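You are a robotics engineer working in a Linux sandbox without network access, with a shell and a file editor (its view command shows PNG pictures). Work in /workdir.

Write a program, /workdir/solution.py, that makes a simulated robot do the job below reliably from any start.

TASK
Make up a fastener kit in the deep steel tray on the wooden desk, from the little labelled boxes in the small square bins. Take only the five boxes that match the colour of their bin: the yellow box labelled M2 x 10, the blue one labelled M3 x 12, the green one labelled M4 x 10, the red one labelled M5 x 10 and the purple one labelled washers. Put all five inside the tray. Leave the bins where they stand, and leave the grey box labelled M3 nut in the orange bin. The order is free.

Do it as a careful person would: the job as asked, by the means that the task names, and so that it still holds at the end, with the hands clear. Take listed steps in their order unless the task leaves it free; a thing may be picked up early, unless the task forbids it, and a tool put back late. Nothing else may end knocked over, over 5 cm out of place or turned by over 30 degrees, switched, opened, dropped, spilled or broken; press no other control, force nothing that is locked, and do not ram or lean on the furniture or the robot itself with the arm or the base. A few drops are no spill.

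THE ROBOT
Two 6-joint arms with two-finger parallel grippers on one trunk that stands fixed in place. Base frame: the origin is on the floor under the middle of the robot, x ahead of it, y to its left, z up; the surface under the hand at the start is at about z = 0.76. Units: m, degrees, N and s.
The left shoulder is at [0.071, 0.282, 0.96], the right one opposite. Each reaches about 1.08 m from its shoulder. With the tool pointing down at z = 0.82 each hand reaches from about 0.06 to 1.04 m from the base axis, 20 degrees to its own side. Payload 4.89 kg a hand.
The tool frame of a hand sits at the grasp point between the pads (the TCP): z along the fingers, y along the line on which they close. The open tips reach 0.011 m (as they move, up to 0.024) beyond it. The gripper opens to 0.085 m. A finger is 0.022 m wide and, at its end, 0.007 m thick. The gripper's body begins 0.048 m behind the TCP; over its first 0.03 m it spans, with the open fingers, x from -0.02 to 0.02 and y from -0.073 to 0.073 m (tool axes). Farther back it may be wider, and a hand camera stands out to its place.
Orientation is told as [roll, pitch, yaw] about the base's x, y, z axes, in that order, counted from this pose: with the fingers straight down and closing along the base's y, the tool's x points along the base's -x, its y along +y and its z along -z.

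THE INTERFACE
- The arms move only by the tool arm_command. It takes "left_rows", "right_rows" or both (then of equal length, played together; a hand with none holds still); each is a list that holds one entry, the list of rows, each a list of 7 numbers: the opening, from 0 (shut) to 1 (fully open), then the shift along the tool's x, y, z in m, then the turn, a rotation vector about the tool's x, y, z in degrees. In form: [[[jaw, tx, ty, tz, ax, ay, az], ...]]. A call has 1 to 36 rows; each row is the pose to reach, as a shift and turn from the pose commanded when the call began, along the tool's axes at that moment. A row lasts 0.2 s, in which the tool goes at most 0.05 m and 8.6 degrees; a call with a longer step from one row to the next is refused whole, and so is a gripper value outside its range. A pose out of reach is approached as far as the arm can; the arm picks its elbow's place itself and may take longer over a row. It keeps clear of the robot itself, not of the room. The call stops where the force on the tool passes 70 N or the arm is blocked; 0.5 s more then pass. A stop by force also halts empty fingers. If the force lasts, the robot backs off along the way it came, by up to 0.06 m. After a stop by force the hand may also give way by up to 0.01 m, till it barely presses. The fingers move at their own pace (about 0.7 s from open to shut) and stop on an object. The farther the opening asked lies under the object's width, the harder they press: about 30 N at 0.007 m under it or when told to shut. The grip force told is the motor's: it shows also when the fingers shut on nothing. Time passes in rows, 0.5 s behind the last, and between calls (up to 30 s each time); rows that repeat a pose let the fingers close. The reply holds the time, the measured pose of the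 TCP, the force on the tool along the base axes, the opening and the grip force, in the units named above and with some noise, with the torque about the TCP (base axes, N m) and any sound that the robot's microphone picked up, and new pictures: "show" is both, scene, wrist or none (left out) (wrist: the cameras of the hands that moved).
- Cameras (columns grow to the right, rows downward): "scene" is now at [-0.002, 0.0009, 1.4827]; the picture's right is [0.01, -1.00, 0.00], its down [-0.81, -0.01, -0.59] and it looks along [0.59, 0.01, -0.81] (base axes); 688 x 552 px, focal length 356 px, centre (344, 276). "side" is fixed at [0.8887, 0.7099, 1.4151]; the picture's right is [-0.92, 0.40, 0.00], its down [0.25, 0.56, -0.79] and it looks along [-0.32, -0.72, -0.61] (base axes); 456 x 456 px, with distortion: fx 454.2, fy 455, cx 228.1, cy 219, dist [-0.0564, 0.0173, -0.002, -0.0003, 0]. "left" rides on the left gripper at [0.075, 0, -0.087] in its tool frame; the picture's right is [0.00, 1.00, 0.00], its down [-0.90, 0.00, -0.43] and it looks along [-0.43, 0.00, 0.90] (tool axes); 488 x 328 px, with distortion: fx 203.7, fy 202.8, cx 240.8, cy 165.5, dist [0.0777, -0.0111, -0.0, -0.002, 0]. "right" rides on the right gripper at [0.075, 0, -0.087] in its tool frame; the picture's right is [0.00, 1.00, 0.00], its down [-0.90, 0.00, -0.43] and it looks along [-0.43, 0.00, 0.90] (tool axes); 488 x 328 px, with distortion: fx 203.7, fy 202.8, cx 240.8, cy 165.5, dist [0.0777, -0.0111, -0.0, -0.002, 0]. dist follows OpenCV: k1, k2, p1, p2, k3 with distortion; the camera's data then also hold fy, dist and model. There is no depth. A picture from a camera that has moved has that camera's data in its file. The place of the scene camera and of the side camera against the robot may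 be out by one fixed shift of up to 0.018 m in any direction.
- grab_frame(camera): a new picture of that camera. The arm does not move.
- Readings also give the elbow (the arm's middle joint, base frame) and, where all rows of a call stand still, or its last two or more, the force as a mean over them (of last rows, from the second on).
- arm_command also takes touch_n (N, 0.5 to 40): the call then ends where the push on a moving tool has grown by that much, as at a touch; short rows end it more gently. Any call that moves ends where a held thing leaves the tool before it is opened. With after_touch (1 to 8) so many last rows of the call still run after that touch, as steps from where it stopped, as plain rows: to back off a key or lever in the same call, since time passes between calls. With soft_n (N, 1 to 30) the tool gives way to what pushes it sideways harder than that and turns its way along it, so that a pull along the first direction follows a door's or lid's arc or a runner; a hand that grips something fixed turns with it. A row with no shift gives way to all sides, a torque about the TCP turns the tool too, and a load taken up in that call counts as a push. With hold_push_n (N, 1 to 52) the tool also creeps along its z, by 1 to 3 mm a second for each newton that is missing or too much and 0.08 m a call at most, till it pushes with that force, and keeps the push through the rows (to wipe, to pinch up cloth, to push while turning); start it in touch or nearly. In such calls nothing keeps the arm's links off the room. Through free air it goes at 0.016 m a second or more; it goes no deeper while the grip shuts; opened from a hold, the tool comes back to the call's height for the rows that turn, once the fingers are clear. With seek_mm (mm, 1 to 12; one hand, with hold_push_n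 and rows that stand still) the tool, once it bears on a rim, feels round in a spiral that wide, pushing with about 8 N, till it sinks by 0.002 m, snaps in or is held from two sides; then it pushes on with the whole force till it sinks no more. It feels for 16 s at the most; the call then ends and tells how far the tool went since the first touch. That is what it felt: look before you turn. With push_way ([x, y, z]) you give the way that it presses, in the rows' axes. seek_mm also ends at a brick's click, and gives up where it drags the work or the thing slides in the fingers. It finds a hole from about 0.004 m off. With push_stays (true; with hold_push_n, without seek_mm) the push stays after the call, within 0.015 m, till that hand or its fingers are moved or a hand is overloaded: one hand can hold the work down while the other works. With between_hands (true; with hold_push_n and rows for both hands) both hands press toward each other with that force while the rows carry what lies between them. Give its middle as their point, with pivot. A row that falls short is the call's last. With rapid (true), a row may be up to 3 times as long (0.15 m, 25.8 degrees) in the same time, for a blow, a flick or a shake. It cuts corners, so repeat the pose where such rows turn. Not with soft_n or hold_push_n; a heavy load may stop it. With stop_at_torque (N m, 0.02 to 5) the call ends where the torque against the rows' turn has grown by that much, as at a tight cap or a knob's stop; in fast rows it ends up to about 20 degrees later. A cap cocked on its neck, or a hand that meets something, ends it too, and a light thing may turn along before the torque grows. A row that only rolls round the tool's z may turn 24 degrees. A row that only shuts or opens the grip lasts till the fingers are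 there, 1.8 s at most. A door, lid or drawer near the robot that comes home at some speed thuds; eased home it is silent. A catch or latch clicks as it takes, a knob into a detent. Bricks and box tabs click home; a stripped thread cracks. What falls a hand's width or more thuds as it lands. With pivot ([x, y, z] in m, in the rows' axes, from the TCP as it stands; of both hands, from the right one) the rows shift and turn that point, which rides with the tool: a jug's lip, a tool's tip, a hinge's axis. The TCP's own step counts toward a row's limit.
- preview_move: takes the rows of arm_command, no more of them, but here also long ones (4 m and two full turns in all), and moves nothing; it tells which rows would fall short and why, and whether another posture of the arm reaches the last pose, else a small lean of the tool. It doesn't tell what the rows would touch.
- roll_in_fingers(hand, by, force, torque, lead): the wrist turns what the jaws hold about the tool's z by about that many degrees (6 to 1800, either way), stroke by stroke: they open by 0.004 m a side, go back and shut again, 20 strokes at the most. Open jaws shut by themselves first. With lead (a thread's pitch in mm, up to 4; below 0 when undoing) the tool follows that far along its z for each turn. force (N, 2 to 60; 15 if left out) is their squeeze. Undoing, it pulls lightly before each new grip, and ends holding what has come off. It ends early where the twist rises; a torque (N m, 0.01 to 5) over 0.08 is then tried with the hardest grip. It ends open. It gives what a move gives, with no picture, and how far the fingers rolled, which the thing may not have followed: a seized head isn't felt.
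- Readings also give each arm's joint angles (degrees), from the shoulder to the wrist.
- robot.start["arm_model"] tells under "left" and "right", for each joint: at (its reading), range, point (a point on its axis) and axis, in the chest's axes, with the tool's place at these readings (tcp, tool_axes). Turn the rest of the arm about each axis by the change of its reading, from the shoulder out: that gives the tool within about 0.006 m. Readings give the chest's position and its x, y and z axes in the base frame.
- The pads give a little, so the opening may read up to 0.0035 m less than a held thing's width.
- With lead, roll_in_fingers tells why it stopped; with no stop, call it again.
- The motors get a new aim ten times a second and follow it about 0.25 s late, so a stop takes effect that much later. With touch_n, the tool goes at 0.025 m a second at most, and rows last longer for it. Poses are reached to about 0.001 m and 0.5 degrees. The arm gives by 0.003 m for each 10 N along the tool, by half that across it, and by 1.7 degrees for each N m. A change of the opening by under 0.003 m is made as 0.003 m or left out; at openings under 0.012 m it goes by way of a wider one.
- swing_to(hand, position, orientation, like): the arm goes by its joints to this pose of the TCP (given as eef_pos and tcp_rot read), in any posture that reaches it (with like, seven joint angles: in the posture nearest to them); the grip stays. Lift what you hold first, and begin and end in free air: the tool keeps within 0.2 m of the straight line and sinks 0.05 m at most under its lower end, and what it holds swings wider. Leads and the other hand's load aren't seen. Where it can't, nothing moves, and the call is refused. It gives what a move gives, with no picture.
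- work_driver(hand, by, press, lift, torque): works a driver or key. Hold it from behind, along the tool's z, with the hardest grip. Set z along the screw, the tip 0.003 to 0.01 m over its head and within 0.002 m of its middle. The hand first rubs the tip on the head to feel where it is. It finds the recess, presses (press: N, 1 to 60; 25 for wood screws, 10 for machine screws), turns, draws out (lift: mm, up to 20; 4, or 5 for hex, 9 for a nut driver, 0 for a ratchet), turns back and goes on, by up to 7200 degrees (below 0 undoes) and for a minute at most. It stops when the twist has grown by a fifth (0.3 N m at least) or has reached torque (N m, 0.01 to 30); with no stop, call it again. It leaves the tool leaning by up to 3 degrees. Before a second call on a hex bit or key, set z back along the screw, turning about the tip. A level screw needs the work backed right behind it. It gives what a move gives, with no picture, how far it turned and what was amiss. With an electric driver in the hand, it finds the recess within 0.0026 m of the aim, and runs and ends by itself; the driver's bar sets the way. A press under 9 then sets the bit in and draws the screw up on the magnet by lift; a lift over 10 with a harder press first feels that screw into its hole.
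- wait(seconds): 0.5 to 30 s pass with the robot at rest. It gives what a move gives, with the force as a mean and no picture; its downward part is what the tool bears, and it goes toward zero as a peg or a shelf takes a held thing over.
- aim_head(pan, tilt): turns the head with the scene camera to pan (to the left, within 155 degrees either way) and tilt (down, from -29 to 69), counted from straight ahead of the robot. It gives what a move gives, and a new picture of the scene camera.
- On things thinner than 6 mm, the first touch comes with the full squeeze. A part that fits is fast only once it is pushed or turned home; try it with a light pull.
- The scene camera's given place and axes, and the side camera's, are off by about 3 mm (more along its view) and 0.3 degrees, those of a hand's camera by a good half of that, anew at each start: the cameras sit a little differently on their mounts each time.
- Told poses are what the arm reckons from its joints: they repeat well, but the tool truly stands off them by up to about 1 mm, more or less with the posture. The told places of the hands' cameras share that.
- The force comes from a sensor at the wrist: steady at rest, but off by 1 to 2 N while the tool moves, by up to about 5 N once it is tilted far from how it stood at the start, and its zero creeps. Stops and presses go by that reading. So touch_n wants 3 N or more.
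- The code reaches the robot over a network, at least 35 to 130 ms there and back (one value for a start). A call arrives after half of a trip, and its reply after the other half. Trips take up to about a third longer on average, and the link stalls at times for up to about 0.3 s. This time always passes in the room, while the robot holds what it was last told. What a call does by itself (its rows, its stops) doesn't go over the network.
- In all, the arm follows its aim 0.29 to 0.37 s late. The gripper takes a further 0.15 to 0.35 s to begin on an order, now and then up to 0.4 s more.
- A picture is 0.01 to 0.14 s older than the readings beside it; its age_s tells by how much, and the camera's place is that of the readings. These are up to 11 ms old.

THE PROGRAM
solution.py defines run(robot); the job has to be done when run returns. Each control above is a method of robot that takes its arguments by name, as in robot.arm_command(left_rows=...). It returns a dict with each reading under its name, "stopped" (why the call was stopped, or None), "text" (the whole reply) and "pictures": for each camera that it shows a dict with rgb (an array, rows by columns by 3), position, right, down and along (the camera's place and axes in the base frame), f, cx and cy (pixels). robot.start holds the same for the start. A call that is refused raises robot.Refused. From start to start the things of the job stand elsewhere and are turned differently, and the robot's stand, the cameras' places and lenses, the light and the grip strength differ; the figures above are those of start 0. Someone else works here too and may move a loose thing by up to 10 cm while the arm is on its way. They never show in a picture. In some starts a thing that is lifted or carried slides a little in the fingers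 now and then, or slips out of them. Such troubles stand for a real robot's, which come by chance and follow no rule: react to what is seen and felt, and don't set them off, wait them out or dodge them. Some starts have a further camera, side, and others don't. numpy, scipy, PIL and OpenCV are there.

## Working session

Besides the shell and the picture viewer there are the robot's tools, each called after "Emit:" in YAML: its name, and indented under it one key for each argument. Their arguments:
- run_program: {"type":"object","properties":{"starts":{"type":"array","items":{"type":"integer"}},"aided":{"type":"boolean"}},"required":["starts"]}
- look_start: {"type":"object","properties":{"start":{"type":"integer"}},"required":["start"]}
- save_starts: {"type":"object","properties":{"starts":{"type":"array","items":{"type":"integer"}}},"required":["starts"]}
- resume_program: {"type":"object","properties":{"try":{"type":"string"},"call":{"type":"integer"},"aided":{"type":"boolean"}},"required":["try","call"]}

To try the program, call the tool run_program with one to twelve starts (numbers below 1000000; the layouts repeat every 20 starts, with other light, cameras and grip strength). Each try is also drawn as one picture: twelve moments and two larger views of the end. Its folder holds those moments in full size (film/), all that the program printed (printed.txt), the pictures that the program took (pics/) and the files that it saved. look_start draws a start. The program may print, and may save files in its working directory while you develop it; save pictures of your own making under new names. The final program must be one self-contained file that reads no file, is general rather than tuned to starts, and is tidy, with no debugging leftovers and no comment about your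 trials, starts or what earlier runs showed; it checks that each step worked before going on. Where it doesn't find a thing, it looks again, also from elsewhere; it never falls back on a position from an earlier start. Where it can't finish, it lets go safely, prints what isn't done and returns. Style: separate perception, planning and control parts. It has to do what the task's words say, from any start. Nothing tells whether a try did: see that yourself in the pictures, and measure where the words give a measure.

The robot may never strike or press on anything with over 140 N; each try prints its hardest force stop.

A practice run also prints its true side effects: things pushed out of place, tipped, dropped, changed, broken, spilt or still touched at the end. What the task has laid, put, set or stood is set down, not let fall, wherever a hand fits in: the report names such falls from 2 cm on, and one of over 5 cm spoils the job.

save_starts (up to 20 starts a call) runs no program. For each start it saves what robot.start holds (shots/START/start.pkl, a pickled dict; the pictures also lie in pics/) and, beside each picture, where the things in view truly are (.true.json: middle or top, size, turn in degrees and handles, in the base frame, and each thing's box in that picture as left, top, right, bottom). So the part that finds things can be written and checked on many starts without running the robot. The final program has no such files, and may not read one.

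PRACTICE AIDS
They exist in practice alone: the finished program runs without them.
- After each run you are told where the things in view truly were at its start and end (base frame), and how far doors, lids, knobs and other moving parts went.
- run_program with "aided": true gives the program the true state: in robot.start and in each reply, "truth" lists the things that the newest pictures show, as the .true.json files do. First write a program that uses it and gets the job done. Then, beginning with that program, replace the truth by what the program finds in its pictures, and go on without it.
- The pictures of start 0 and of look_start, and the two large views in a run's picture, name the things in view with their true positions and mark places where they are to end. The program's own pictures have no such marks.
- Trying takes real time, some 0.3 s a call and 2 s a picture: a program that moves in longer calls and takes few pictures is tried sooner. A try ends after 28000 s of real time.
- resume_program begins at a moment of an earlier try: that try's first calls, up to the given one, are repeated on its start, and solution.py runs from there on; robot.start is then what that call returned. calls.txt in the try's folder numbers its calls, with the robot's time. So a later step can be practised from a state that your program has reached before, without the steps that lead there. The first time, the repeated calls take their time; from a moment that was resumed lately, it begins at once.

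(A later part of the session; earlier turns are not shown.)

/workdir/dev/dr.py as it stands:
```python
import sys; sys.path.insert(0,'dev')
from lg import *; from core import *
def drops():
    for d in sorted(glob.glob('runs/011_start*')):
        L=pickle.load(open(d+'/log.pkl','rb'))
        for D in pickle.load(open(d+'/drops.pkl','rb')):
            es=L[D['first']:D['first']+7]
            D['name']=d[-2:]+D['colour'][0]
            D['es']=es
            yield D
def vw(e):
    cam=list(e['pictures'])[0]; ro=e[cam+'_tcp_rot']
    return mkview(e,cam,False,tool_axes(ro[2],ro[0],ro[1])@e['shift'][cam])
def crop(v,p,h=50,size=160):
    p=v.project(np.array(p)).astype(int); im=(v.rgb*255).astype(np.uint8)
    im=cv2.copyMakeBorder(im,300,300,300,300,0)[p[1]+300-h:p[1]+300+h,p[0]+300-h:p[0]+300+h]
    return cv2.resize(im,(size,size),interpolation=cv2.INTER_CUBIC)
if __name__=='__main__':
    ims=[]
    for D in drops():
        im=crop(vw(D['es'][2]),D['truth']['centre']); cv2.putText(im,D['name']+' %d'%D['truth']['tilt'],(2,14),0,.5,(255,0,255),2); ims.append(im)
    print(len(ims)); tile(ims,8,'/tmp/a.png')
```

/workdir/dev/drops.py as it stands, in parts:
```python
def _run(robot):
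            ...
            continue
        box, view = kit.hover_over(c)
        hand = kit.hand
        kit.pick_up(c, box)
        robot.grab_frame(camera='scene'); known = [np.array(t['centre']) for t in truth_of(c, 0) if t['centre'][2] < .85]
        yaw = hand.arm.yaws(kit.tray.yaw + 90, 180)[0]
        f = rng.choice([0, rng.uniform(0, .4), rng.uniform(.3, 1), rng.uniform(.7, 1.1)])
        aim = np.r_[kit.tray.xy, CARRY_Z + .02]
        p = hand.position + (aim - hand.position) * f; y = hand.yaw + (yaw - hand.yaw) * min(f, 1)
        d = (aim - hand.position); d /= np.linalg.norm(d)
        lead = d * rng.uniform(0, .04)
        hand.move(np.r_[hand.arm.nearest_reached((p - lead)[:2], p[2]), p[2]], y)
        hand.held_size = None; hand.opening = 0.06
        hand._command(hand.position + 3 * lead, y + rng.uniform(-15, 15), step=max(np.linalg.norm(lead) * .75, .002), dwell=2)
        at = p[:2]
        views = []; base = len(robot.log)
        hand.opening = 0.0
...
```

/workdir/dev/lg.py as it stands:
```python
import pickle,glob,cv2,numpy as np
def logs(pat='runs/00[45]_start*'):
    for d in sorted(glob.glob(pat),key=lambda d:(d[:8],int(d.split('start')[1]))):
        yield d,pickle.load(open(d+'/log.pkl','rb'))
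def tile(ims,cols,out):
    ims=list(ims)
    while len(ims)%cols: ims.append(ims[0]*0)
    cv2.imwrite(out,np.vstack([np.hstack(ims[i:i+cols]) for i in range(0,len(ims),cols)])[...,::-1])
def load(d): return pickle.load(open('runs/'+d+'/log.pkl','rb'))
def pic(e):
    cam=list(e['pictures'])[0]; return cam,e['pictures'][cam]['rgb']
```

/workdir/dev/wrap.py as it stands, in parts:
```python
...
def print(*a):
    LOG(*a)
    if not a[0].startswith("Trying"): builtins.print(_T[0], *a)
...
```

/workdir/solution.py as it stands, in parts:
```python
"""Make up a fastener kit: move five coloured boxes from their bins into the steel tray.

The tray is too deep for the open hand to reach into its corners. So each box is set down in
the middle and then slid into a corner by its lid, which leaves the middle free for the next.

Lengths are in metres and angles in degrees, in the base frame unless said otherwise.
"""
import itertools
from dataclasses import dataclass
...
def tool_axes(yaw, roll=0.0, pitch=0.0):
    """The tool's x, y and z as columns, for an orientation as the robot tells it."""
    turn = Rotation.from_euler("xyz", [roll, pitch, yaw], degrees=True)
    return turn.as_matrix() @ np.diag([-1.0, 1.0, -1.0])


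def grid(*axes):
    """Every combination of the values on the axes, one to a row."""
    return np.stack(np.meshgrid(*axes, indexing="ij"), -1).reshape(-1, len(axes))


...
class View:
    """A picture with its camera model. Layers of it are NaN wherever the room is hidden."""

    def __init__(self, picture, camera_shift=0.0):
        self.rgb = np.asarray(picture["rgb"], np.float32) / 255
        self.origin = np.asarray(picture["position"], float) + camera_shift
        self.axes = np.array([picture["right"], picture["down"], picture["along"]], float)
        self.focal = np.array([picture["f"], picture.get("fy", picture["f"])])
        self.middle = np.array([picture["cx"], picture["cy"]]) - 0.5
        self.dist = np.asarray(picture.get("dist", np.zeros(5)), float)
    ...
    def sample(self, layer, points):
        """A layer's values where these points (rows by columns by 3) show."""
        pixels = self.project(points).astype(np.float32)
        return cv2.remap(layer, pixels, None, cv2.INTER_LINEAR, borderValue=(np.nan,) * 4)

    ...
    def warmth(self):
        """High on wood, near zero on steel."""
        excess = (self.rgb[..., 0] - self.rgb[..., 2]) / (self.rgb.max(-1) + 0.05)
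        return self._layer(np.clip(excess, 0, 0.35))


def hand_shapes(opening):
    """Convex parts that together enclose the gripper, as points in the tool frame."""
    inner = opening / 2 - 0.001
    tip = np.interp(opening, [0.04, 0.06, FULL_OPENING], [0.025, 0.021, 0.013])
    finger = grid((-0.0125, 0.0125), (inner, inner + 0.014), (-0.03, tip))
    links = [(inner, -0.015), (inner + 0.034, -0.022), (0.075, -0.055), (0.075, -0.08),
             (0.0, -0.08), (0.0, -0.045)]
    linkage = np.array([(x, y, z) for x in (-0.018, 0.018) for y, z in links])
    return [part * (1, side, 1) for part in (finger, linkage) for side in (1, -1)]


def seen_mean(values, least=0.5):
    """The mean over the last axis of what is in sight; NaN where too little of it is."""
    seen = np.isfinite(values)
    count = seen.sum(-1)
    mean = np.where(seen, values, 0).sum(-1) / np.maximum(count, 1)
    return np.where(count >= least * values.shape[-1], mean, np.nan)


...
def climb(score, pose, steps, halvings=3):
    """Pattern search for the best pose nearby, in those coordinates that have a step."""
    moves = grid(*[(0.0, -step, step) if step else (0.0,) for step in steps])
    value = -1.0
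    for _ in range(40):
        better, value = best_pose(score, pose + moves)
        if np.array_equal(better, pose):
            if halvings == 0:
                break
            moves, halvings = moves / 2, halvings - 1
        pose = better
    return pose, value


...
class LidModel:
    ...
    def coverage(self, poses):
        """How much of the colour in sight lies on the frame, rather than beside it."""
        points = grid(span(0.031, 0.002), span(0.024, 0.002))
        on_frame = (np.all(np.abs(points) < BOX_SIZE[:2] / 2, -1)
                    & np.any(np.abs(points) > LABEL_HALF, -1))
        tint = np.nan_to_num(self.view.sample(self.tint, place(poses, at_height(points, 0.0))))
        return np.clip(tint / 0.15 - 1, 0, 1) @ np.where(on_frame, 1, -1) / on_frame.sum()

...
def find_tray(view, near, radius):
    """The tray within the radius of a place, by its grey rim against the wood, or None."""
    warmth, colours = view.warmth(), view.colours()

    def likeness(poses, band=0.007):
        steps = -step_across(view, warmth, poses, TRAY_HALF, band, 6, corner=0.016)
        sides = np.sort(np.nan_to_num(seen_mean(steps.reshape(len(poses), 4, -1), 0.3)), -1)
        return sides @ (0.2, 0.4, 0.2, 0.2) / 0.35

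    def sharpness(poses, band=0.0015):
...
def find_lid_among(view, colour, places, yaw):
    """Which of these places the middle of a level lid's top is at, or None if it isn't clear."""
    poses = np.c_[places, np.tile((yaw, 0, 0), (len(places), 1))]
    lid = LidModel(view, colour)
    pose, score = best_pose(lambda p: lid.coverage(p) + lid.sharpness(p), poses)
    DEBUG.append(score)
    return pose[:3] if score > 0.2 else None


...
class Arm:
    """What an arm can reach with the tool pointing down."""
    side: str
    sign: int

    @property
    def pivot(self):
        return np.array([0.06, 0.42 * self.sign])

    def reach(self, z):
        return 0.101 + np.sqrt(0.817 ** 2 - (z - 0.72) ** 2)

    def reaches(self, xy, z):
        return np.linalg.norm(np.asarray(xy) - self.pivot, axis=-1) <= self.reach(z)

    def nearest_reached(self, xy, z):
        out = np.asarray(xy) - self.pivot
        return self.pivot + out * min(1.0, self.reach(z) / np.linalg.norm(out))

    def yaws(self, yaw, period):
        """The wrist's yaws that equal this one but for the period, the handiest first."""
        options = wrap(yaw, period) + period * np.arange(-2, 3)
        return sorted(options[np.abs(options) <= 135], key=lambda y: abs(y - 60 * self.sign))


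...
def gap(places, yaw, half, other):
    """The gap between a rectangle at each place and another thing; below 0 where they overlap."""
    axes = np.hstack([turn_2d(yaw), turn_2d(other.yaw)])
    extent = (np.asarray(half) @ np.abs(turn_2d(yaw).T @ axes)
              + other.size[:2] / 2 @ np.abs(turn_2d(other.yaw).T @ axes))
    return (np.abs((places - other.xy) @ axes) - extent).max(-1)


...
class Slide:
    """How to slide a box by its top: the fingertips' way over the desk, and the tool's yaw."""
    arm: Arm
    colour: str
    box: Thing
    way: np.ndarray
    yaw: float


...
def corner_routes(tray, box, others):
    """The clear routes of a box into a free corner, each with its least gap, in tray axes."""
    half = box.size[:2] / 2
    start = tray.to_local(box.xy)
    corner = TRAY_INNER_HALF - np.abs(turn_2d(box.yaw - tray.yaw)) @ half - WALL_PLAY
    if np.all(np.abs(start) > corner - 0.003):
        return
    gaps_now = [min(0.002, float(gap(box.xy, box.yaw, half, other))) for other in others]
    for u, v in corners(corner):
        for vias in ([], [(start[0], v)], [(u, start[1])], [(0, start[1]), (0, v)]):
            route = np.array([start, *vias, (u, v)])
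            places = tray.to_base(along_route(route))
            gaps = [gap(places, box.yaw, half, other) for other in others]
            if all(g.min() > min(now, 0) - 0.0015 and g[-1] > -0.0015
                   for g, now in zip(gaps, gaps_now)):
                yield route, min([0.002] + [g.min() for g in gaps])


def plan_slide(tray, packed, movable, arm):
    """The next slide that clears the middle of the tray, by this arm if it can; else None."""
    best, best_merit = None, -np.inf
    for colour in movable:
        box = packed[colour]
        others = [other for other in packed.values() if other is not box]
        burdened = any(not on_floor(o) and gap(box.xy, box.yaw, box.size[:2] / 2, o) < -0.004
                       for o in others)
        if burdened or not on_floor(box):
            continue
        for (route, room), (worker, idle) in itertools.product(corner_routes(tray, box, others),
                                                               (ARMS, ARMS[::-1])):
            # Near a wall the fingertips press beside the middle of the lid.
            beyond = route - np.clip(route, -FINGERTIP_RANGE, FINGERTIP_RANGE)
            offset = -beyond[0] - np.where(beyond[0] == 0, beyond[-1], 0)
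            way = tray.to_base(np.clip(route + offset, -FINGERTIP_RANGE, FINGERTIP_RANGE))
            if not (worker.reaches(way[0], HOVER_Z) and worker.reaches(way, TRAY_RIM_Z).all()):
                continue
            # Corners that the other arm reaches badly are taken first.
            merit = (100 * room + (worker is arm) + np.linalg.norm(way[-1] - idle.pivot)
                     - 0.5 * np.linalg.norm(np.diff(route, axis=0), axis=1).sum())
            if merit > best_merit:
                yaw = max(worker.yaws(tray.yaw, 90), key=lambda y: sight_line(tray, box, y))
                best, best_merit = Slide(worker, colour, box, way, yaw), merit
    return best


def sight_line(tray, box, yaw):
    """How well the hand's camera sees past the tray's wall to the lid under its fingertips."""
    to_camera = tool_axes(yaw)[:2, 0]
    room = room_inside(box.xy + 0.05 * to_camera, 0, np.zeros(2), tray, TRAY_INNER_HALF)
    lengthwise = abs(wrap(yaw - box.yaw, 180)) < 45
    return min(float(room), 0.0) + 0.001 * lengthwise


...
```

```bash
cd /workdir && cp -r src src_v1 && cat > src/a_head.py <<'E'
"""Make up a fastener kit: move five coloured boxes from their bins into the steel tray.

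The tray is too deep for the open hand to reach into its corners. So each box is set down in
the middle and then slid into a corner by its lid, which leaves the middle free for the next.
A box that slips out of the fingers is looked for, taken as it lies, and set down in the tray.

Lengths are in metres and angles in degrees, in the base frame unless said otherwise.
"""
import itertools
from dataclasses import dataclass, replace

import cv2
import numpy as np
from scipy.spatial.transform import Rotation

# The things of the job.
COLOURS = ("yellow", "blue", "green", "red", "purple")
HUES = {"yellow": (52, 11), "blue": (220, 18), "green": (137, 30), "red": (359, 9),
        "purple": (271, 18), "orange": (21, 12)}  # middle and spread
DESK_Z = 0.76
FLOOR_Z = DESK_Z + 0.004  # inside a bin or the tray
BOX_SIZE = np.array([0.052, 0.038, 0.024])
BODY_SIZE = np.array([0.049, 0.035, 0.021])  # the pale part under the lid
LID_THICKNESS = BOX_SIZE[2] - BODY_SIZE[2]
LABEL_HALF = np.array([0.020, 0.009])
BIN_SIZE = np.array([0.084, 0.084, 0.04])
BIN_WALL = 0.004
BIN_RIM_Z = DESK_Z + BIN_SIZE[2]
TRAY_SIZE = np.array([0.1686, 0.1184, 0.07])
TRAY_WALL = 0.0018
TRAY_INNER_HALF = TRAY_SIZE[:2] / 2 - TRAY_WALL
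TRAY_RIM_Z = DESK_Z + TRAY_SIZE[2]

# The hand.
FULL_OPENING = 0.085
TIP_LENGTH = 0.0235  # beyond the TCP, with the fingers on a box or shut
GRIP_HEIGHT = 0.026  # of the TCP over a held box's foot; the tips then stay just above that foot
GRIP_PLAY = 0.006  # how much wider than a box the fingers stand around it
FINGER_PROFILE = ((0.0, 0.011, 0.0125), (0.04, 0.0175, 0.032))  # from tip, half width, thickness

# Heights of the TCP.
HOVER_Z = TRAY_RIM_Z + 0.05
CARRY_Z = TRAY_RIM_Z + 0.06
CLOSE_LOOK_Z = TRAY_RIM_Z + 0.07
TRAY_LOOK_Z = TRAY_RIM_Z + 0.115
WIDE_LOOK_Z = TRAY_RIM_Z + 0.15
PARK_Z = TRAY_RIM_Z + 0.23


# ---------------------------------------------------------------------------------------------
# Geometry
# ---------------------------------------------------------------------------------------------

def wrap(angle, period=360.0):
    return (angle + period / 2) % period - period / 2


def turn_2d(yaw):
    c, s = np.cos(np.radians(yaw)), np.sin(np.radians(yaw))
    return np.array([[c, -s], [s, c]])


def tool_axes(yaw, roll=0.0, pitch=0.0):
    """The tool's x, y and z as columns, for an orientation as the robot tells it."""
    turn = Rotation.from_euler("xyz", [roll, pitch, yaw], degrees=True)
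    return turn.as_matrix() @ np.diag([-1.0, 1.0, -1.0])


def distance(a, b):
    return np.linalg.norm(np.asarray(a) - b, axis=-1)


def grid(*axes):
    """Every combination of the values on the axes, one to a row."""
    return np.stack(np.meshgrid(*axes, indexing="ij"), -1).reshape(-1, len(axes))


def span(half, step):
    count = int(round(half / step))
    return np.arange(-count, count + 1) * step


def square(half, step):
    return grid(span(half, step), span(half, step))


def corners(half):
    return grid(*[(-h, h) for h in half])


def at_height(points, z):
    points = np.asarray(points, float)
    return np.concatenate([points, np.full(points.shape[:-1] + (1,), z)], -1)


def poses_at(places, yaw, lean=(0.0, 0.0)):
    """Poses (x, y, z, yaw, pitch, roll) at these places, all turned alike."""
    return np.c_[places, np.tile((yaw, *lean), (len(places), 1))]


def place(poses, points):
    """Points of a model at each pose: poses by points by 3."""
    poses = np.atleast_2d(poses)
    turns = Rotation.from_euler("ZYX", poses[:, 3:], degrees=True).as_matrix()
    return np.asarray(points) @ turns.transpose(0, 2, 1) + poses[:, None, :3]


@dataclass(eq=False)
class Thing:
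    """A block: its middle, its yaw, and its size along its own two level axes and upward."""
    centre: np.ndarray
    yaw: float
    size: np.ndarray
    score: float = 0.0  # how well it fitted the pictures, up to 1
    tilt: float = 0.0
    lid_up: bool = True

    @property
    def xy(self):
        return self.centre[:2]

    @property
    def half(self):
        return self.size[:2] / 2

    @property
    def top(self):
        return self.centre[2] + self.size[2] / 2

    @property
    def foot(self):
        return self.centre[2] - self.size[2] / 2

    @property
    def upright(self):
        return self.lid_up and self.tilt < 3

    def to_local(self, xy):
        return (np.asarray(xy) - self.xy) @ turn_2d(self.yaw)

    def to_base(self, uv):
        return self.xy + np.asarray(uv) @ turn_2d(self.yaw).T

    def covers(self, xy, margin=0.0):
        return np.all(np.abs(self.to_local(xy)) <= self.half + margin, axis=-1)

    def put(self, xy, foot, yaw):
        """The same block, standing level somewhere else."""
        return replace(self, centre=np.r_[xy, foot + self.size[2] / 2], yaw=yaw, tilt=0.0)

    def crosswise(self):
        """The same block, with its level axes swapped."""
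        return replace(self, yaw=self.yaw + 90, size=self.size[[1, 0, 2]])


def thing_under(pose, size, score):
    """The level block whose top face has this pose."""
    return Thing(pose[:3] - (0, 0, size[2] / 2), wrap(pose[3], 180), size, score)

E
cat > src/b_perc.py <<'E'

# ---------------------------------------------------------------------------------------------
# Perception
# ---------------------------------------------------------------------------------------------

SURE_SCORE = 0.55  # of a box seen from close by
FAINT_SCORE = 0.35
STANCES = {"foot": (0, 0), "lid": (180, 0), "side": (90, 0), "end": (0, 90)}  # roll and pitch


class View:
    """A picture with its camera model. Layers of it are NaN wherever the room is hidden."""

    def __init__(self, picture, camera_shift=0.0):
        self.rgb = np.asarray(picture["rgb"], np.float32) / 255
        self.origin = np.asarray(picture["position"], float) + camera_shift
        self.axes = np.array([picture["right"], picture["down"], picture["along"]], float)
        self.focal = np.array([picture["f"], picture.get("fy", picture["f"])])
        self.middle = np.array([picture["cx"], picture["cy"]]) - 0.5
        self.dist = np.asarray(picture.get("dist", np.zeros(5)), float)
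        self.hidden = np.zeros(self.rgb.shape[:2], bool)

    def project(self, points):
        x, y, depth = np.moveaxis((points - self.origin) @ self.axes.T, -1, 0)
        depth = np.maximum(depth, 1e-3)
        x, y = x / depth, y / depth
        k1, k2, p1, p2, k3 = self.dist
        r2 = np.minimum(x * x + y * y, 3.0)
        gain = 1 + r2 * (k1 + r2 * (k2 + r2 * k3))
        skew = np.clip(2 * (p1 * y + p2 * x), -0.1, 0.1)
        bent = np.stack([x * (gain + skew) + p2 * r2, y * (gain + skew) + p1 * r2], -1)
        return bent * self.focal + self.middle

    def silhouette(self, points):
        hull = cv2.convexHull(np.clip(self.project(points), -5000, 5000).astype(np.int32))
        mask = np.zeros(self.hidden.shape, np.uint8)
        return cv2.fillConvexPoly(mask, hull, 1).astype(bool)

    def hide(self, points):
        self.hidden |= self.silhouette(points)

    def hide_all_but(self, points):
        self.hidden |= ~self.silhouette(points)

    def sample(self, layer, points):
        """A layer's values where these points (rows by columns by 3) show."""
        pixels = self.project(points).astype(np.float32)
        return cv2.remap(layer, pixels, None, cv2.INTER_LINEAR, borderValue=(np.nan,) * 4)

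    def _layer(self, values):
        values = values.astype(np.float32)
        values[self.hidden] = np.nan
        return values

    def colours(self):
        return self._layer(self.rgb)

    def tint(self, colour):
        """The saturation of what has this colour's hue."""
        hue, saturation, value = cv2.split(cv2.cvtColor(self.rgb, cv2.COLOR_RGB2HSV))
        middle, spread = HUES[colour]
        off = np.abs(wrap(hue - middle)) - spread
        return self._layer(saturation * np.clip(1 - off / 6, 0, 1) * np.clip(value / 0.2, 0, 1))

    def paleness(self):
        return self._layer(self.rgb.min(-1))

    def warmth(self):
        """High on wood, near zero on steel."""
        excess = (self.rgb[..., 0] - self.rgb[..., 2]) / (self.rgb.max(-1) + 0.05)
        return self._layer(np.clip(excess, 0, 0.35))


def hand_shapes(opening):
    """Convex parts that together enclose the gripper, as points in the tool frame."""
    inner = opening / 2 - 0.001
    tip = np.interp(opening, [0.04, 0.06, FULL_OPENING], [0.025, 0.021, 0.013])
    finger = grid((-0.0125, 0.0125), (inner, inner + 0.014), (-0.03, tip))
    links = [(inner, -0.015), (inner + 0.034, -0.022), (0.075, -0.055), (0.075, -0.08),
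             (0.0, -0.08), (0.0, -0.045)]
    linkage = np.array([(x, y, z) for x in (-0.018, 0.018) for y, z in links])
    return [part * (1, side, 1) for part in (finger, linkage) for side in (1, -1)]


def seen_mean(values, least=0.5):
    """The mean over the last axis of what is in sight; NaN where too little of it is."""
    seen = np.isfinite(values)
    count = seen.sum(-1)
    mean = np.where(seen, values, 0).sum(-1) / np.maximum(count, 1)
    return np.where(count >= least * values.shape[-1], mean, np.nan)


def soft_mean(values, scale):
    """The mean over the last axis, in which no value counts for more than 1 and none hidden."""
    return np.nan_to_num(np.tanh(values / scale)).mean(-1)


def greyness(colours):
    saturation = 1 - colours.min(-1) / (colours.max(-1) + 0.02)
    return np.nan_to_num(np.clip((0.6 - saturation) / 0.35, 0, 1))


def best_pose(score, poses):
    chunks = np.array_split(poses, 1 + len(poses) // 8000)
    scores = np.nan_to_num(np.concatenate([score(chunk) for chunk in chunks]), nan=-1.0)
    return poses[np.argmax(scores)], float(scores.max())


def climb(score, pose, steps, halvings=3):
    """Pattern search for the best pose nearby, in those coordinates that have a step."""
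    moves = grid(*[(0.0, -step, step) if step else (0.0,) for step in steps])
    value = -1.0
    for _ in range(40):
        better, value = best_pose(score, pose + moves)
        if np.array_equal(better, pose):
            if halvings == 0:
                break
            moves, halvings = moves / 2, halvings - 1
        pose = better
    return pose, value


def outline(half, count, corner, grown=0.0):
    """Points along the four sides of a rectangle, short of its corners and moved outward."""
    along = np.linspace(-1, 1, count)
    x, y = half
    sides = [np.c_[np.full(count, s * (x + grown)), along * (y - corner)] for s in (1, -1)]
    sides += [np.c_[along * (x - corner), np.full(count, s * (y + grown))] for s in (1, -1)]
    return np.vstack(sides)


@dataclass
class Face:
    """A rectangle of a model, level and at the model's origin unless said otherwise."""
    half: np.ndarray
    corner: float = 0.002
    middle: np.ndarray = (0.0, 0.0, 0.0)
    axes: np.ndarray = ((1.0, 0.0, 0.0), (0.0, 1.0, 0.0), (0.0, 0.0, 1.0))  # the last points out

    def sample(self, view, layer, poses, points):
        return view.sample(layer, place(poses, self.middle + at_height(points, 0.0) @ self.axes))

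    def step(self, view, layer, poses, band, count):
        """By how much a layer is higher just inside the outline than just outside it."""
        inside, outside = (outline(self.half, count, self.corner, grown) for grown in (-band, band))
        return self.sample(view, layer, poses, inside) - self.sample(view, layer, poses, outside)

    def shown_area(self, view, poses):
        middle, out = place(poses, [self.middle, self.middle + self.axes[2]]).swapaxes(0, 1)
        facing = ((out - middle) * (view.origin - middle)).sum(-1) / distance(view.origin, middle)
        return np.maximum(facing, 0) * self.half.prod()


class BoxView:
    """Scores poses of the faces of one box in one view.

    Its lid shows a pale label in a frame of the box's colour; its other faces are blank.
    """

    LID = Face(BOX_SIZE[:2] / 2)
    FRAME_POINTS = outline((LID.half + LABEL_HALF) / 2, 5, 0.006)
    LABEL_POINTS = grid(span(0.016, 0.008), (-0.005, 0.0, 0.005))

    def __init__(self, view, colour):
        self.view = view
        self.tint = view.tint(colour)
        self.paleness = view.paleness()
        self.colours = view.colours()

    def label_places(self, near, radius, z, step=0.002, count=4):
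        """The likeliest places of a label: pale gaps in the lid's colour."""
        side = len(span(radius + 0.03, step))
        plane = at_height(near + square(radius + 0.03, step), z).reshape(side, side, 3)
        tint = self.view.sample(self.tint, plane)
        disc = cv2.getStructuringElement(cv2.MORPH_ELLIPSE, (15, 15))
        gaps = cv2.morphologyEx(np.nan_to_num(tint), cv2.MORPH_BLACKHAT, disc) * np.isfinite(tint)
        gaps = cv2.GaussianBlur(gaps * np.nan_to_num(self.view.sample(self.paleness, plane)),
                                (0, 0), 3)
        peaks = np.argwhere((gaps == cv2.dilate(gaps, disc)) & (gaps > 0.01))
        return [plane[i, j] for i, j in sorted(peaks, key=lambda p: -gaps[p[0], p[1]])[:count]]

    def lid_likeness(self, poses):
        """How much a label stands out from a frame all round it."""
        frame_tint, label_tint, frame_paleness, label_paleness = (
            self.LID.sample(self.view, layer, poses, points)
            for layer in (self.tint, self.paleness)
            for points in (self.FRAME_POINTS, self.LABEL_POINTS))
        sides = np.sort(seen_mean(frame_tint.reshape(len(poses), 4, -1)), -1)
        framed = sides[:, :3] @ (0.4, 0.4, 0.2) - seen_mean(label_tint)
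        return np.minimum(framed, 2 * (seen_mean(label_paleness) - seen_mean(frame_paleness)))

    def lid_coverage(self, poses):
        """How much of the colour in sight lies on the frame, rather than beside it."""
        points = grid(span(0.031, 0.002), span(0.024, 0.002))
        on_frame = (np.all(np.abs(points) < self.LID.half, -1)
                    & np.any(np.abs(points) > LABEL_HALF, -1))
        tint = np.nan_to_num(self.LID.sample(self.view, self.tint, poses, points))
        return np.clip(tint / 0.15 - 1, 0, 1) @ np.where(on_frame, 1, -1) / on_frame.sum()

    def lid_score(self, poses, band=0.0012, count=8, face=LID):
        """How well the outlines of the lid and its label lie on the picture's edges."""
        label = replace(face, half=LABEL_HALF)
        paler, tinted = (label.step(self.view, layer, poses, band, count)
                         for layer in (self.paleness, self.tint))
        return (0.3 * soft_mean(paler, 0.3) + 0.3 * soft_mean(-tinted, 0.3)
                + 0.4 * self._rim_score(poses, band, count, face))

    def blank_score(self, poses, band, count, face):
        """How well a face has an outline, and is evenly grey within it."""
        inside = face.sample(self.view, self.colours, poses,
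                             grid(*[(-h, 0, h) for h in face.half - 0.004]))
        mean = seen_mean(inside.transpose(0, 2, 1))
        uneven = np.nan_to_num(seen_mean(distance(inside, mean[:, None])))
        blank = greyness(mean) / (1 + (uneven / 0.12) ** 2)
        return self._rim_score(poses, band, count, face) * (0.2 + 0.8 * blank)

    def _rim_score(self, poses, band, count, face):
        change = face.step(self.view, self.colours, poses, band, count)
        return soft_mean(np.linalg.norm(change, axis=-1), 0.25)

    def edge_tint(self, poses, face):
        """How much of the box's colour is along the two best sides of the lid's edge."""
        tint = face.sample(self.view, self.tint, poses, outline(face.half, 4, 0.005, -0.0003))
        return np.sort(soft_mean(tint.reshape(len(poses), 4, -1), 0.3))[:, 2:].mean(-1)


def find_box(view, colour, near, radius, foot=FLOOR_Z, least=0.4):
    """The box of this colour standing upright within the radius of a place, or None."""
    seen = BoxView(view, colour)

    def rough_score(poses):
        return seen.lid_likeness(poses) + seen.lid_score(poses, 0.0025)

    around = grid(span(0.009, 0.003), span(0.009, 0.003), [0], span(90, 10)[1:], [0], [0])
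    boxes = []
    for label in seen.label_places(near, radius, foot + BOX_SIZE[2]):
        pose, _ = best_pose(rough_score, around + np.r_[label, 0, 0, 0])
        pose, _ = climb(rough_score, pose, (0.002, 0.002, 0, 4, 0, 0), 1)
        if seen.lid_likeness(pose[None])[0] > 0.12 and distance(pose[:2], near) < radius:
            pose, score = climb(seen.lid_score, pose, (0.001, 0.001, 0, 2, 0, 0))
            if score > least:
                boxes.append(thing_under(pose, BOX_SIZE, score))
    return max(boxes, key=lambda box: box.score, default=None)


def find_lid_among(view, colour, places, yaw):
    """Which of these places the middle of a level lid's top is at, or None if it isn't clear."""
    seen = BoxView(view, colour)
    pose, score = best_pose(lambda p: seen.lid_coverage(p) + seen.lid_score(p),
                            poses_at(places, yaw))
    return pose[:3] if score > 0.2 else None


class BoxModel:
    """Scores poses of a whole box against several views. Its stance is the face it lies on."""

    def __init__(self, box_views, stance):
        self.box_views = box_views
        self.stance = stance
        self.turn = Rotation.from_euler("xy", STANCES[stance], degrees=True).as_matrix()
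        self.size = (np.abs(self.turn) @ BOX_SIZE).round(4)
        self.lid = self._face(BOX_SIZE, 0.0, 2, 1)
        self.lid_edge = self._face(BOX_SIZE, -LID_THICKNESS / 2, 2, 1)
        self.faces = [self.lid] + [self._face(BODY_SIZE, -LID_THICKNESS / 2, axis, sign) for
                                   axis, sign in ((2, -1), (0, 1), (0, -1), (1, 1), (1, -1))]

    def _face(self, block_size, block_z, axis, sign):
        order = [other for other in range(3) if other != axis] + [axis]
        axes = np.eye(3)[order] * [[1], [1], [sign]]
        middle = axes[2] * block_size[axis] / 2 + (0, 0, block_z)
        return Face(block_size[order[:2]] / 2, 0.004, self.turn @ middle, axes @ self.turn.T)

    def score(self, poses, band=0.001, count=6, faces=None):
        """Each face counts by how large it shows. A box is level unless it clearly isn't."""
        total = 0.0
        for seen in self.box_views:
            weighted, area = 0.0, 1e-12
            for face in faces or self.faces:
                shown = face.shown_area(seen.view, poses)
                if shown.any():
                    face_score = seen.lid_score if face is self.lid else seen.blank_score
                    weighted, area = weighted + shown * face_score(poses, band, count, face), area + shown
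            total += 0.8 * weighted / area + 0.2 * seen.edge_tint(poses, self.lid_edge)
        tilt = np.linalg.norm(poses[:, 4:], axis=1)
        return total / len(self.box_views) - 0.005 * np.minimum(tilt, 12)

    def _grey_places(self, places, z):
        patches = at_height(places[:, None] + corners((0.004, 0.005)), z)
        grey = [greyness(seen_mean(seen.view.sample(seen.colours, patches).transpose(0, 2, 1)))
                for seen in self.box_views]
        return places[np.mean(grey, axis=0) > 0.4]

    def seeds(self, places, feet, leans, others):
        """The few likeliest poses over these places, unlike each other and beside other boxes."""
        top_face = max(self.faces, key=lambda face: face.axes[2, 2])
        yaws = range(-90, 90, 12) if self.stance in ("foot", "lid") else range(-180, 180, 12)
        found = []
        for foot, lean in itertools.product(feet, leans):
            z = foot - place(np.r_[0, 0, 0, 0, lean], corners(self.size / 2))[0, :, 2].min()
            middles = at_height(self._grey_places(places, z + self.size[2] / 2), z)
            middles = middles[apart_from(middles, others)]
            for yaw in yaws if len(middles) else ():
                poses = poses_at(middles, yaw, lean)
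                likely = np.argsort(-self.score(poses, 0.003, 3, [top_face]))[:6]
                found.append(best_pose(lambda p: self.score(p, 0.0025), poses[likely]))
        unlike = []
        for pose, _ in sorted(found, key=lambda seed: -seed[1]):
            if all(distance(pose[:3], other[:3]) > 0.012
                   or np.abs(wrap(pose[3:] - other[3:])).max() > 30 for other in unlike):
                unlike.append(pose)
        return unlike[:3]

    def fit_roughly(self, pose):
        pose, _ = climb(lambda p: self.score(p, 0.0025), pose, (0.002, 0.002, 0.004, 5, 0, 0), 1)
        return climb(self.score, pose, (0.001, 0.001, 0.002, 2, 0, 0), 0)

    def fit(self, pose):
        pose, _ = climb(lambda p: self.score(p, 0.002), pose, (0.002, 0.002, 0.003, 4, 8, 8), 1)
        pose, score = climb(self.score, pose, (0.0006, 0.0006, 0.001, 1.5, 3, 3), 1)
        return Thing(pose[:3], wrap(pose[3], 180), self.size, score,
                     tilt=float(np.linalg.norm(pose[4:])), lid_up=self.stance == "foot")


def apart_from(middles, boxes):
    return np.all([np.ones(middles.shape[:-1], bool)]
                  + [distance(middles, box.centre) > 0.016 for box in boxes], axis=0)


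def in_orange_bin(view, box):
    """Whether a box stands on the floor between orange walls, as the nut box does."""
    walls = at_height(box.to_base(outline((0.033, 0.033), 12, 0.0)), BIN_RIM_Z - 0.02)
    orange = np.nan_to_num(view.sample(view.tint("orange"), walls[None])) > 0.75
    return box.foot < FLOOR_Z + 0.012 and orange.mean() > 0.3


def find_fallen_boxes(views, colour, near, radius, others):
    """Where a box of this colour may lie, in any pose, the likeliest first."""
    box_views = [BoxView(view, colour) for view in views]
    models = [BoxModel(box_views, stance) for stance in STANCES]
    places = near + square(radius, 0.004 if radius < 0.05 else 0.006)
    level = ((FLOOR_Z, FLOOR_Z + 0.02), [(0, 0)])
    leaning = ((FLOOR_Z,), [(0, 40), (0, -40), (40, 0), (-40, 0)])
    perched = ((BIN_RIM_Z, TRAY_RIM_Z), [(0, 0)])
    boxes = []
    for feet, leans in (level, leaning, perched):
        fits = [(*model.fit_roughly(seed), model) for model in models
                for seed in model.seeds(places, feet, leans, others)]
        for pose, _, model in sorted(fits, key=lambda fit: -fit[1])[:4]:
            box = model.fit(pose)
            if (box.foot > DESK_Z - 0.008 and apart_from(box.centre, others)
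                    and not in_orange_bin(views[-1], box)):
                boxes.append(box)
        if any(box.score > SURE_SCORE for box in boxes):
            break
    return sorted(boxes, key=lambda box: -box.score)


def find_tray(view, near, radius):
    """The tray within the radius of a place, by its grey rim against the wood, or None."""
    warmth, colours = view.warmth(), view.colours()
    rim = Face(TRAY_SIZE[:2] / 2, corner=0.014)

    def likeness(poses, band=0.007):
        cooler = -rim.step(view, warmth, poses, band, 6)
        sides = np.sort(np.nan_to_num(seen_mean(cooler.reshape(len(poses), 4, -1), 0.3)), -1)
        return sides @ (0.2, 0.4, 0.2, 0.2) / 0.35

    def sharpness(poses, band=0.0015):
        change = np.linalg.norm(rim.step(view, colours, poses, band, 24), axis=-1)
        return (0.7 * soft_mean(-rim.step(view, warmth, poses, band, 24), 0.2)
                + 0.3 * soft_mean(change, 0.3))

    places = near + square(radius, 0.01)
    inside = at_height(places[:, None] + corners((0.03, 0.03)), TRAY_RIM_Z)
    middles = at_height(places[seen_mean(view.sample(warmth, inside), 0.25) < 0.25], TRAY_RIM_Z)
    if not len(middles):
        return None
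    matches = [best_pose(likeness, poses_at(middles, yaw)) for yaw in range(-90, 90, 9)]
    fits = []
    for pose, _ in sorted(matches, key=lambda match: -match[1])[:8]:
        pose, _ = climb(lambda p: likeness(p, 0.004), pose, (0.004, 0.004, 0, 3, 0, 0), 1)
        pose, _ = climb(lambda p: sharpness(p, 0.003), pose, (0.002, 0.002, 0, 2, 0, 0), 1)
        fits.append(climb(sharpness, pose, (0.001, 0.001, 0, 1, 0, 0)))
    pose, score = max(fits, key=lambda fit: fit[1])
    return thing_under(pose, TRAY_SIZE, score) if score > 0.3 else None


def find_bin(view, colour, near, radius):
    """The bin of this colour within the radius of a place, or None."""
    tint, colours = view.tint(colour), view.colours()
    outer = Face(BIN_SIZE[:2] / 2, corner=0.008)
    inner = replace(outer, half=outer.half - BIN_WALL)
    rim = outline(outer.half - BIN_WALL / 2, 8, 0.006)

    def likeness(poses, band=0.003):
        tinted = seen_mean(np.minimum(outer.sample(view, tint, poses, rim) / 0.3, 1), 0.4)
        # Each wall's outline is its rim or its foot, whichever is farther out in the picture.
        outlined = np.fmax(*(outer.step(view, tint, poses - (0, 0, depth, 0, 0, 0), band, 8)
                             for depth in (0, BIN_SIZE[2])))
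        darker = -inner.step(view, colours, poses, band, 8).mean(-1)
        return tinted * (soft_mean(outlined, 0.4) + soft_mean(darker, 0.2)) / 2

    places = near + square(radius, 0.005)
    patches = at_height(places[:, None] + square(0.045, 0.0075), BIN_RIM_Z - 0.01)
    filled = soft_mean(view.sample(tint, patches), 0.3)
    if filled.max() < 0.25:
        return None
    around = grid(span(0.024, 0.003), span(0.024, 0.003), [0], span(45, 5)[1:], [0], [0])
    pose, _ = best_pose(likeness, around + np.r_[places[np.argmax(filled)], BIN_RIM_Z, 0, 0, 0])
    pose, score = climb(lambda p: likeness(p, 0.0018), pose, (0.002, 0.002, 0, 2, 0, 0), 2)
    return thing_under(pose, BIN_SIZE, score) if score > 0.45 else None


def camera_shift(sightings):
    """How far a hand's camera sits off its told place, in the tool frame, or None.

    Each sighting is (tool axes, told camera place, lid as found) of one and the same lid. The
    shift is the one that makes them agree.
    """
    rows, found = [], []
    for axes, origin, lid in sightings:
        slope = (lid - origin)[:2] / (lid - origin)[2]
        rows.append(np.c_[np.eye(2), -np.c_[np.eye(2), -slope] @ axes])
        found.append(lid[:2])
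    small = np.c_[np.zeros((3, 2)), 0.1 * np.eye(3)]
    rows, found = np.vstack(rows + [small]), np.concatenate(found + [np.zeros(3)])
    solution = np.linalg.lstsq(rows, found, rcond=None)[0]
    agreed = np.abs(rows @ solution - found).max() < 0.0015 and np.abs(solution[2:]).max() < 0.008
    return solution[2:] if agreed else None

E
python - <<'E'
s=open('/workdir/src/b_perc.py').read()
s=s.replace("""                    weighted, area = weighted + shown * face_score(poses, band, count, face), area + shown
""","""                    weighted += shown * face_score(poses, band, count, face)
                    area += shown
""")
open('/workdir/src/b_perc.py','w').write(s)
E
cat > src/c_plan.py <<'E'

# ---------------------------------------------------------------------------------------------
# Planning
# ---------------------------------------------------------------------------------------------

WALL_PLAY = 0.0035  # left between a stowed box and the tray's walls
FINGERTIP_RANGE = np.array([0.054, 0.030])  # in the tray, with the fingers shut on a lid
STEEPEST_GRIP = 22  # a box that leans more is first drawn away from what it leans on


@dataclass
class Arm:
    """What an arm can reach with the tool pointing down."""
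    side: str
    sign: int

    @property
    def pivot(self):
        return np.array([0.06, 0.42 * self.sign])

    @staticmethod
    def reach(z):
        return 0.101 + np.sqrt(0.817 ** 2 - (z - 0.72) ** 2)

    def reaches(self, xy, z):
        return distance(xy, self.pivot) <= self.reach(z)

    def nearest_reached(self, xy, z):
        out = np.asarray(xy) - self.pivot
        return self.pivot + out * min(1.0, self.reach(z) / np.linalg.norm(out))

    def yaws(self, yaw, period):
        """The wrist's yaws that equal this one but for the period, the handiest first."""
        options = wrap(yaw, period) + period * np.arange(-2, 3)
        return sorted(options[np.abs(options) <= 135], key=lambda y: abs(y - 60 * self.sign))


ARMS = (Arm("left", 1), Arm("right", -1))


@dataclass
class Slide:
    """How to slide a box by its top: the fingertips' way over the desk, and the tool's yaw."""
    arm: Arm
    box: Thing
    way: np.ndarray
    yaw: float


def walls(container, thickness):
    return [Thing(np.r_[side.to_base((0, sign * (side.half[1] - thickness / 2))), side.centre[2]],
                  side.yaw, np.array([side.size[0], thickness, side.size[2]]))
            for side in (container, container.crosswise()) for sign in (1, -1)]


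def finger_marks(xy, yaw, opening, tip_z):
    """Two blocks that stand for whatever the fingertips met there."""
    _, half_width, thickness = FINGER_PROFILE[0]
    aside = turn_2d(yaw) @ (0, (opening + thickness) / 2)
    return [Thing(np.r_[xy + sign * aside, tip_z], yaw, np.array([half_width, 0.002, 0.0]))
            for sign in (1, -1)]


def gap(places, yaw, half, other):
    """The gap between a rectangle at each place and another thing; below 0 where they overlap."""
    axes = np.hstack([turn_2d(yaw), turn_2d(other.yaw)])
    extent = (np.asarray(half) @ np.abs(turn_2d(yaw).T @ axes)
              + other.half @ np.abs(turn_2d(other.yaw).T @ axes))
    return (np.abs((places - other.xy) @ axes) - extent).max(-1)


def room(places, yaw, half, z, obstacles):
    """The least gap between a rectangle at each place and the things that rise above z."""
    return np.min([np.ones(np.shape(places)[:-1])]
                  + [gap(places, yaw, half, other) for other in obstacles if other.top > z], axis=0)


def room_for_box(places, box, obstacles):
    return room(places, box.yaw, box.half, box.foot + 0.005, obstacles)


def room_for_hand(places, yaw, opening, tip_z, obstacles):
    return np.min([room(places, yaw, (half_width, opening / 2 + thickness), tip_z + up, obstacles)
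                   for up, half_width, thickness in FINGER_PROFILE], axis=0)


def room_for_grip(places, box, obstacles):
    """For the fingers standing open across the box's second axis, with the box at each place."""
    return room_for_hand(places, box.yaw, box.size[1] + GRIP_PLAY, box.foot + 0.005, obstacles)


def grips(box):
    """The box, with its second axis along each way in which it is narrow enough to grip."""
    return [way for way in (box, box.crosswise()) if way.size[1] <= BOX_SIZE[1]]


def bears(box, other):
    return other.foot > box.top - 0.012 and gap(box.xy, box.yaw, box.half, other) < -0.004


def at_rest(box, floor_z):
    """A box that was seen nearly level and nearly on the floor is taken to be just so."""
    resting = box.tilt < 12 and abs(box.foot - floor_z) < 0.007
    return box.put(box.xy, floor_z, box.yaw) if resting else box


def plan_grip(box, obstacles):
    """The box as it will be between the shut fingers, or None if they have no room round it."""
    best, best_merit = None, -np.inf
    for way, aside in itertools.product(grips(box), span(0.0015, 0.0005)):
        xy = way.to_base((0, aside))
        free = room_for_grip(xy, way, obstacles)
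        merit = min(free, 0.003) - 0.5 * abs(aside)
        if box.tilt < STEEPEST_GRIP and free > 0.0008 and merit > best_merit:
            best, best_merit = way.put(xy, way.foot, way.yaw), merit
    return best


def plan_nudge(box, obstacles, arm, front_x):
    """The shortest slide that gives the fingers room round a box, or None."""
    moves = square(0.06, 0.0015)
    lengths = np.linalg.norm(moves, axis=1)
    ends = box.xy + moves
    routes = box.xy + moves[:, None] * np.linspace(0, 1, 9)[:, None]
    clear = np.all([np.ones(len(moves), bool)]
                   + [room_for_box(routes, box, [other]).min(-1)
                      > min(room_for_box(box.xy, box, [other]), 0) - 0.0015
                      for other in obstacles], axis=0)
    usable = (clear & arm.reaches(ends, HOVER_Z) & (ends[:, 0] >= min(front_x, box.xy[0]))
              & (lengths > (0.002 if box.tilt < STEEPEST_GRIP else 0.015)))
    free = np.max([room_for_grip(ends, way, obstacles) for way in grips(box)], axis=0)
    merit = np.where(usable & (free > 0), np.minimum(free, 0.007) - 0.05 * lengths, -np.inf)
    if not np.isfinite(merit.max()):
        return None
    route = routes[np.argmax(merit)]

    # Near a wall the fingertips press beside the middle of the top.
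    offsets = box.to_base(square(1.0, 0.125) * box.half) - box.xy
    best, best_merit = None, -np.inf
    for yaw in arm.yaws(box.yaw, 90):
        free = room_for_hand(route + offsets[:, None], yaw, 0.0, box.top, obstacles).min(-1)
        merit = np.minimum(free, 0.003) - 0.1 * np.linalg.norm(offsets, axis=1)
        merit[free < 0.001] = -np.inf
        if merit.max() > best_merit:
            way = route[[0, -1]] + offsets[np.argmax(merit)]
            best, best_merit = Slide(arm, box, way, yaw), merit.max()
    return best


def plan_set_down(tray, packed, load, arm, stacked=False):
    """The held box at the roomiest place: on the tray's floor, or else on another box."""
    places = tray.to_base(grid(span(0.06, 0.002), span(0.036, 0.002)))
    obstacles = packed + walls(tray, TRAY_WALL)
    foot = FLOOR_Z + stacked * BOX_SIZE[2]
    usable = arm.reaches(places, CARRY_Z)
    if stacked:
        # A box stands firm where each quarter of its foot rests on another box.
        quarters = places[:, None] + corners((0.009, 0.009)) @ turn_2d(tray.yaw).T
        usable &= np.any([np.zeros(quarters.shape[:2], bool)]
                         + [box.covers(quarters, -0.002) for box in packed
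                            if abs(box.top - foot) < 0.002], axis=0).all(-1)
    best, best_merit = None, -np.inf
    for rank, yaw in enumerate(arm.yaws(tray.yaw, 90)):
        box = load.put(tray.xy, foot, yaw)
        free = np.minimum(room_for_box(places, box, obstacles),
                          room_for_grip(places, box, obstacles))
        merit = np.minimum(free, 0.012) - 0.02 * distance(places, tray.xy) - 0.0003 * rank
        merit[~usable | (free < 0.0015)] = -np.inf
        if merit.max() > best_merit:
            best, best_merit = box.put(places[np.argmax(merit)], foot, yaw), merit.max()
    return best


def corner_routes(tray, box, others):
    """The clear routes of a box into a free corner, each with its least gap, in tray axes."""
    start = tray.to_local(box.xy)
    corner = TRAY_INNER_HALF - np.abs(turn_2d(box.yaw - tray.yaw)) @ box.half - WALL_PLAY
    if np.all(np.abs(start) > corner - 0.003):
        return
    for u, v in corners(corner):
        for vias in ([], [(start[0], v)], [(u, start[1])], [(0, start[1]), (0, v)]):
            route = np.array([start, *vias, (u, v)])
            places = tray.to_base(np.vstack(np.linspace(route[:-1], route[1:], 25, axis=1)))
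            gaps = [gap(places, box.yaw, box.half, other) for other in others]
            if all(g.min() > min(g[0], 0) - 0.0015 and g[-1] > -0.0015 for g in gaps):
                yield route, min([0.002] + [g.min() for g in gaps])


def sight_line(tray, box, yaw):
    """How well the hand's camera sees past the tray's wall to the lid under its fingertips."""
    past_rim = box.xy + 0.05 * tool_axes(yaw)[:2, 0]
    inside = (TRAY_INNER_HALF - np.abs(tray.to_local(past_rim))).min()
    lengthwise = abs(wrap(yaw - box.yaw, 180)) < 45
    return min(inside, 0.0) + 0.001 * lengthwise


def plan_stowing(tray, packed, movable, arm):
    """The next slide that clears the middle of the tray, by this arm if it can; else None."""
    best, best_merit = None, -np.inf
    for box in movable:
        others = [other for other in packed if other is not box]
        if box.foot > FLOOR_Z + 0.008 or any(bears(box, other) for other in others):
            continue
        taller = [other for other in others if other.top > box.top + 0.002]
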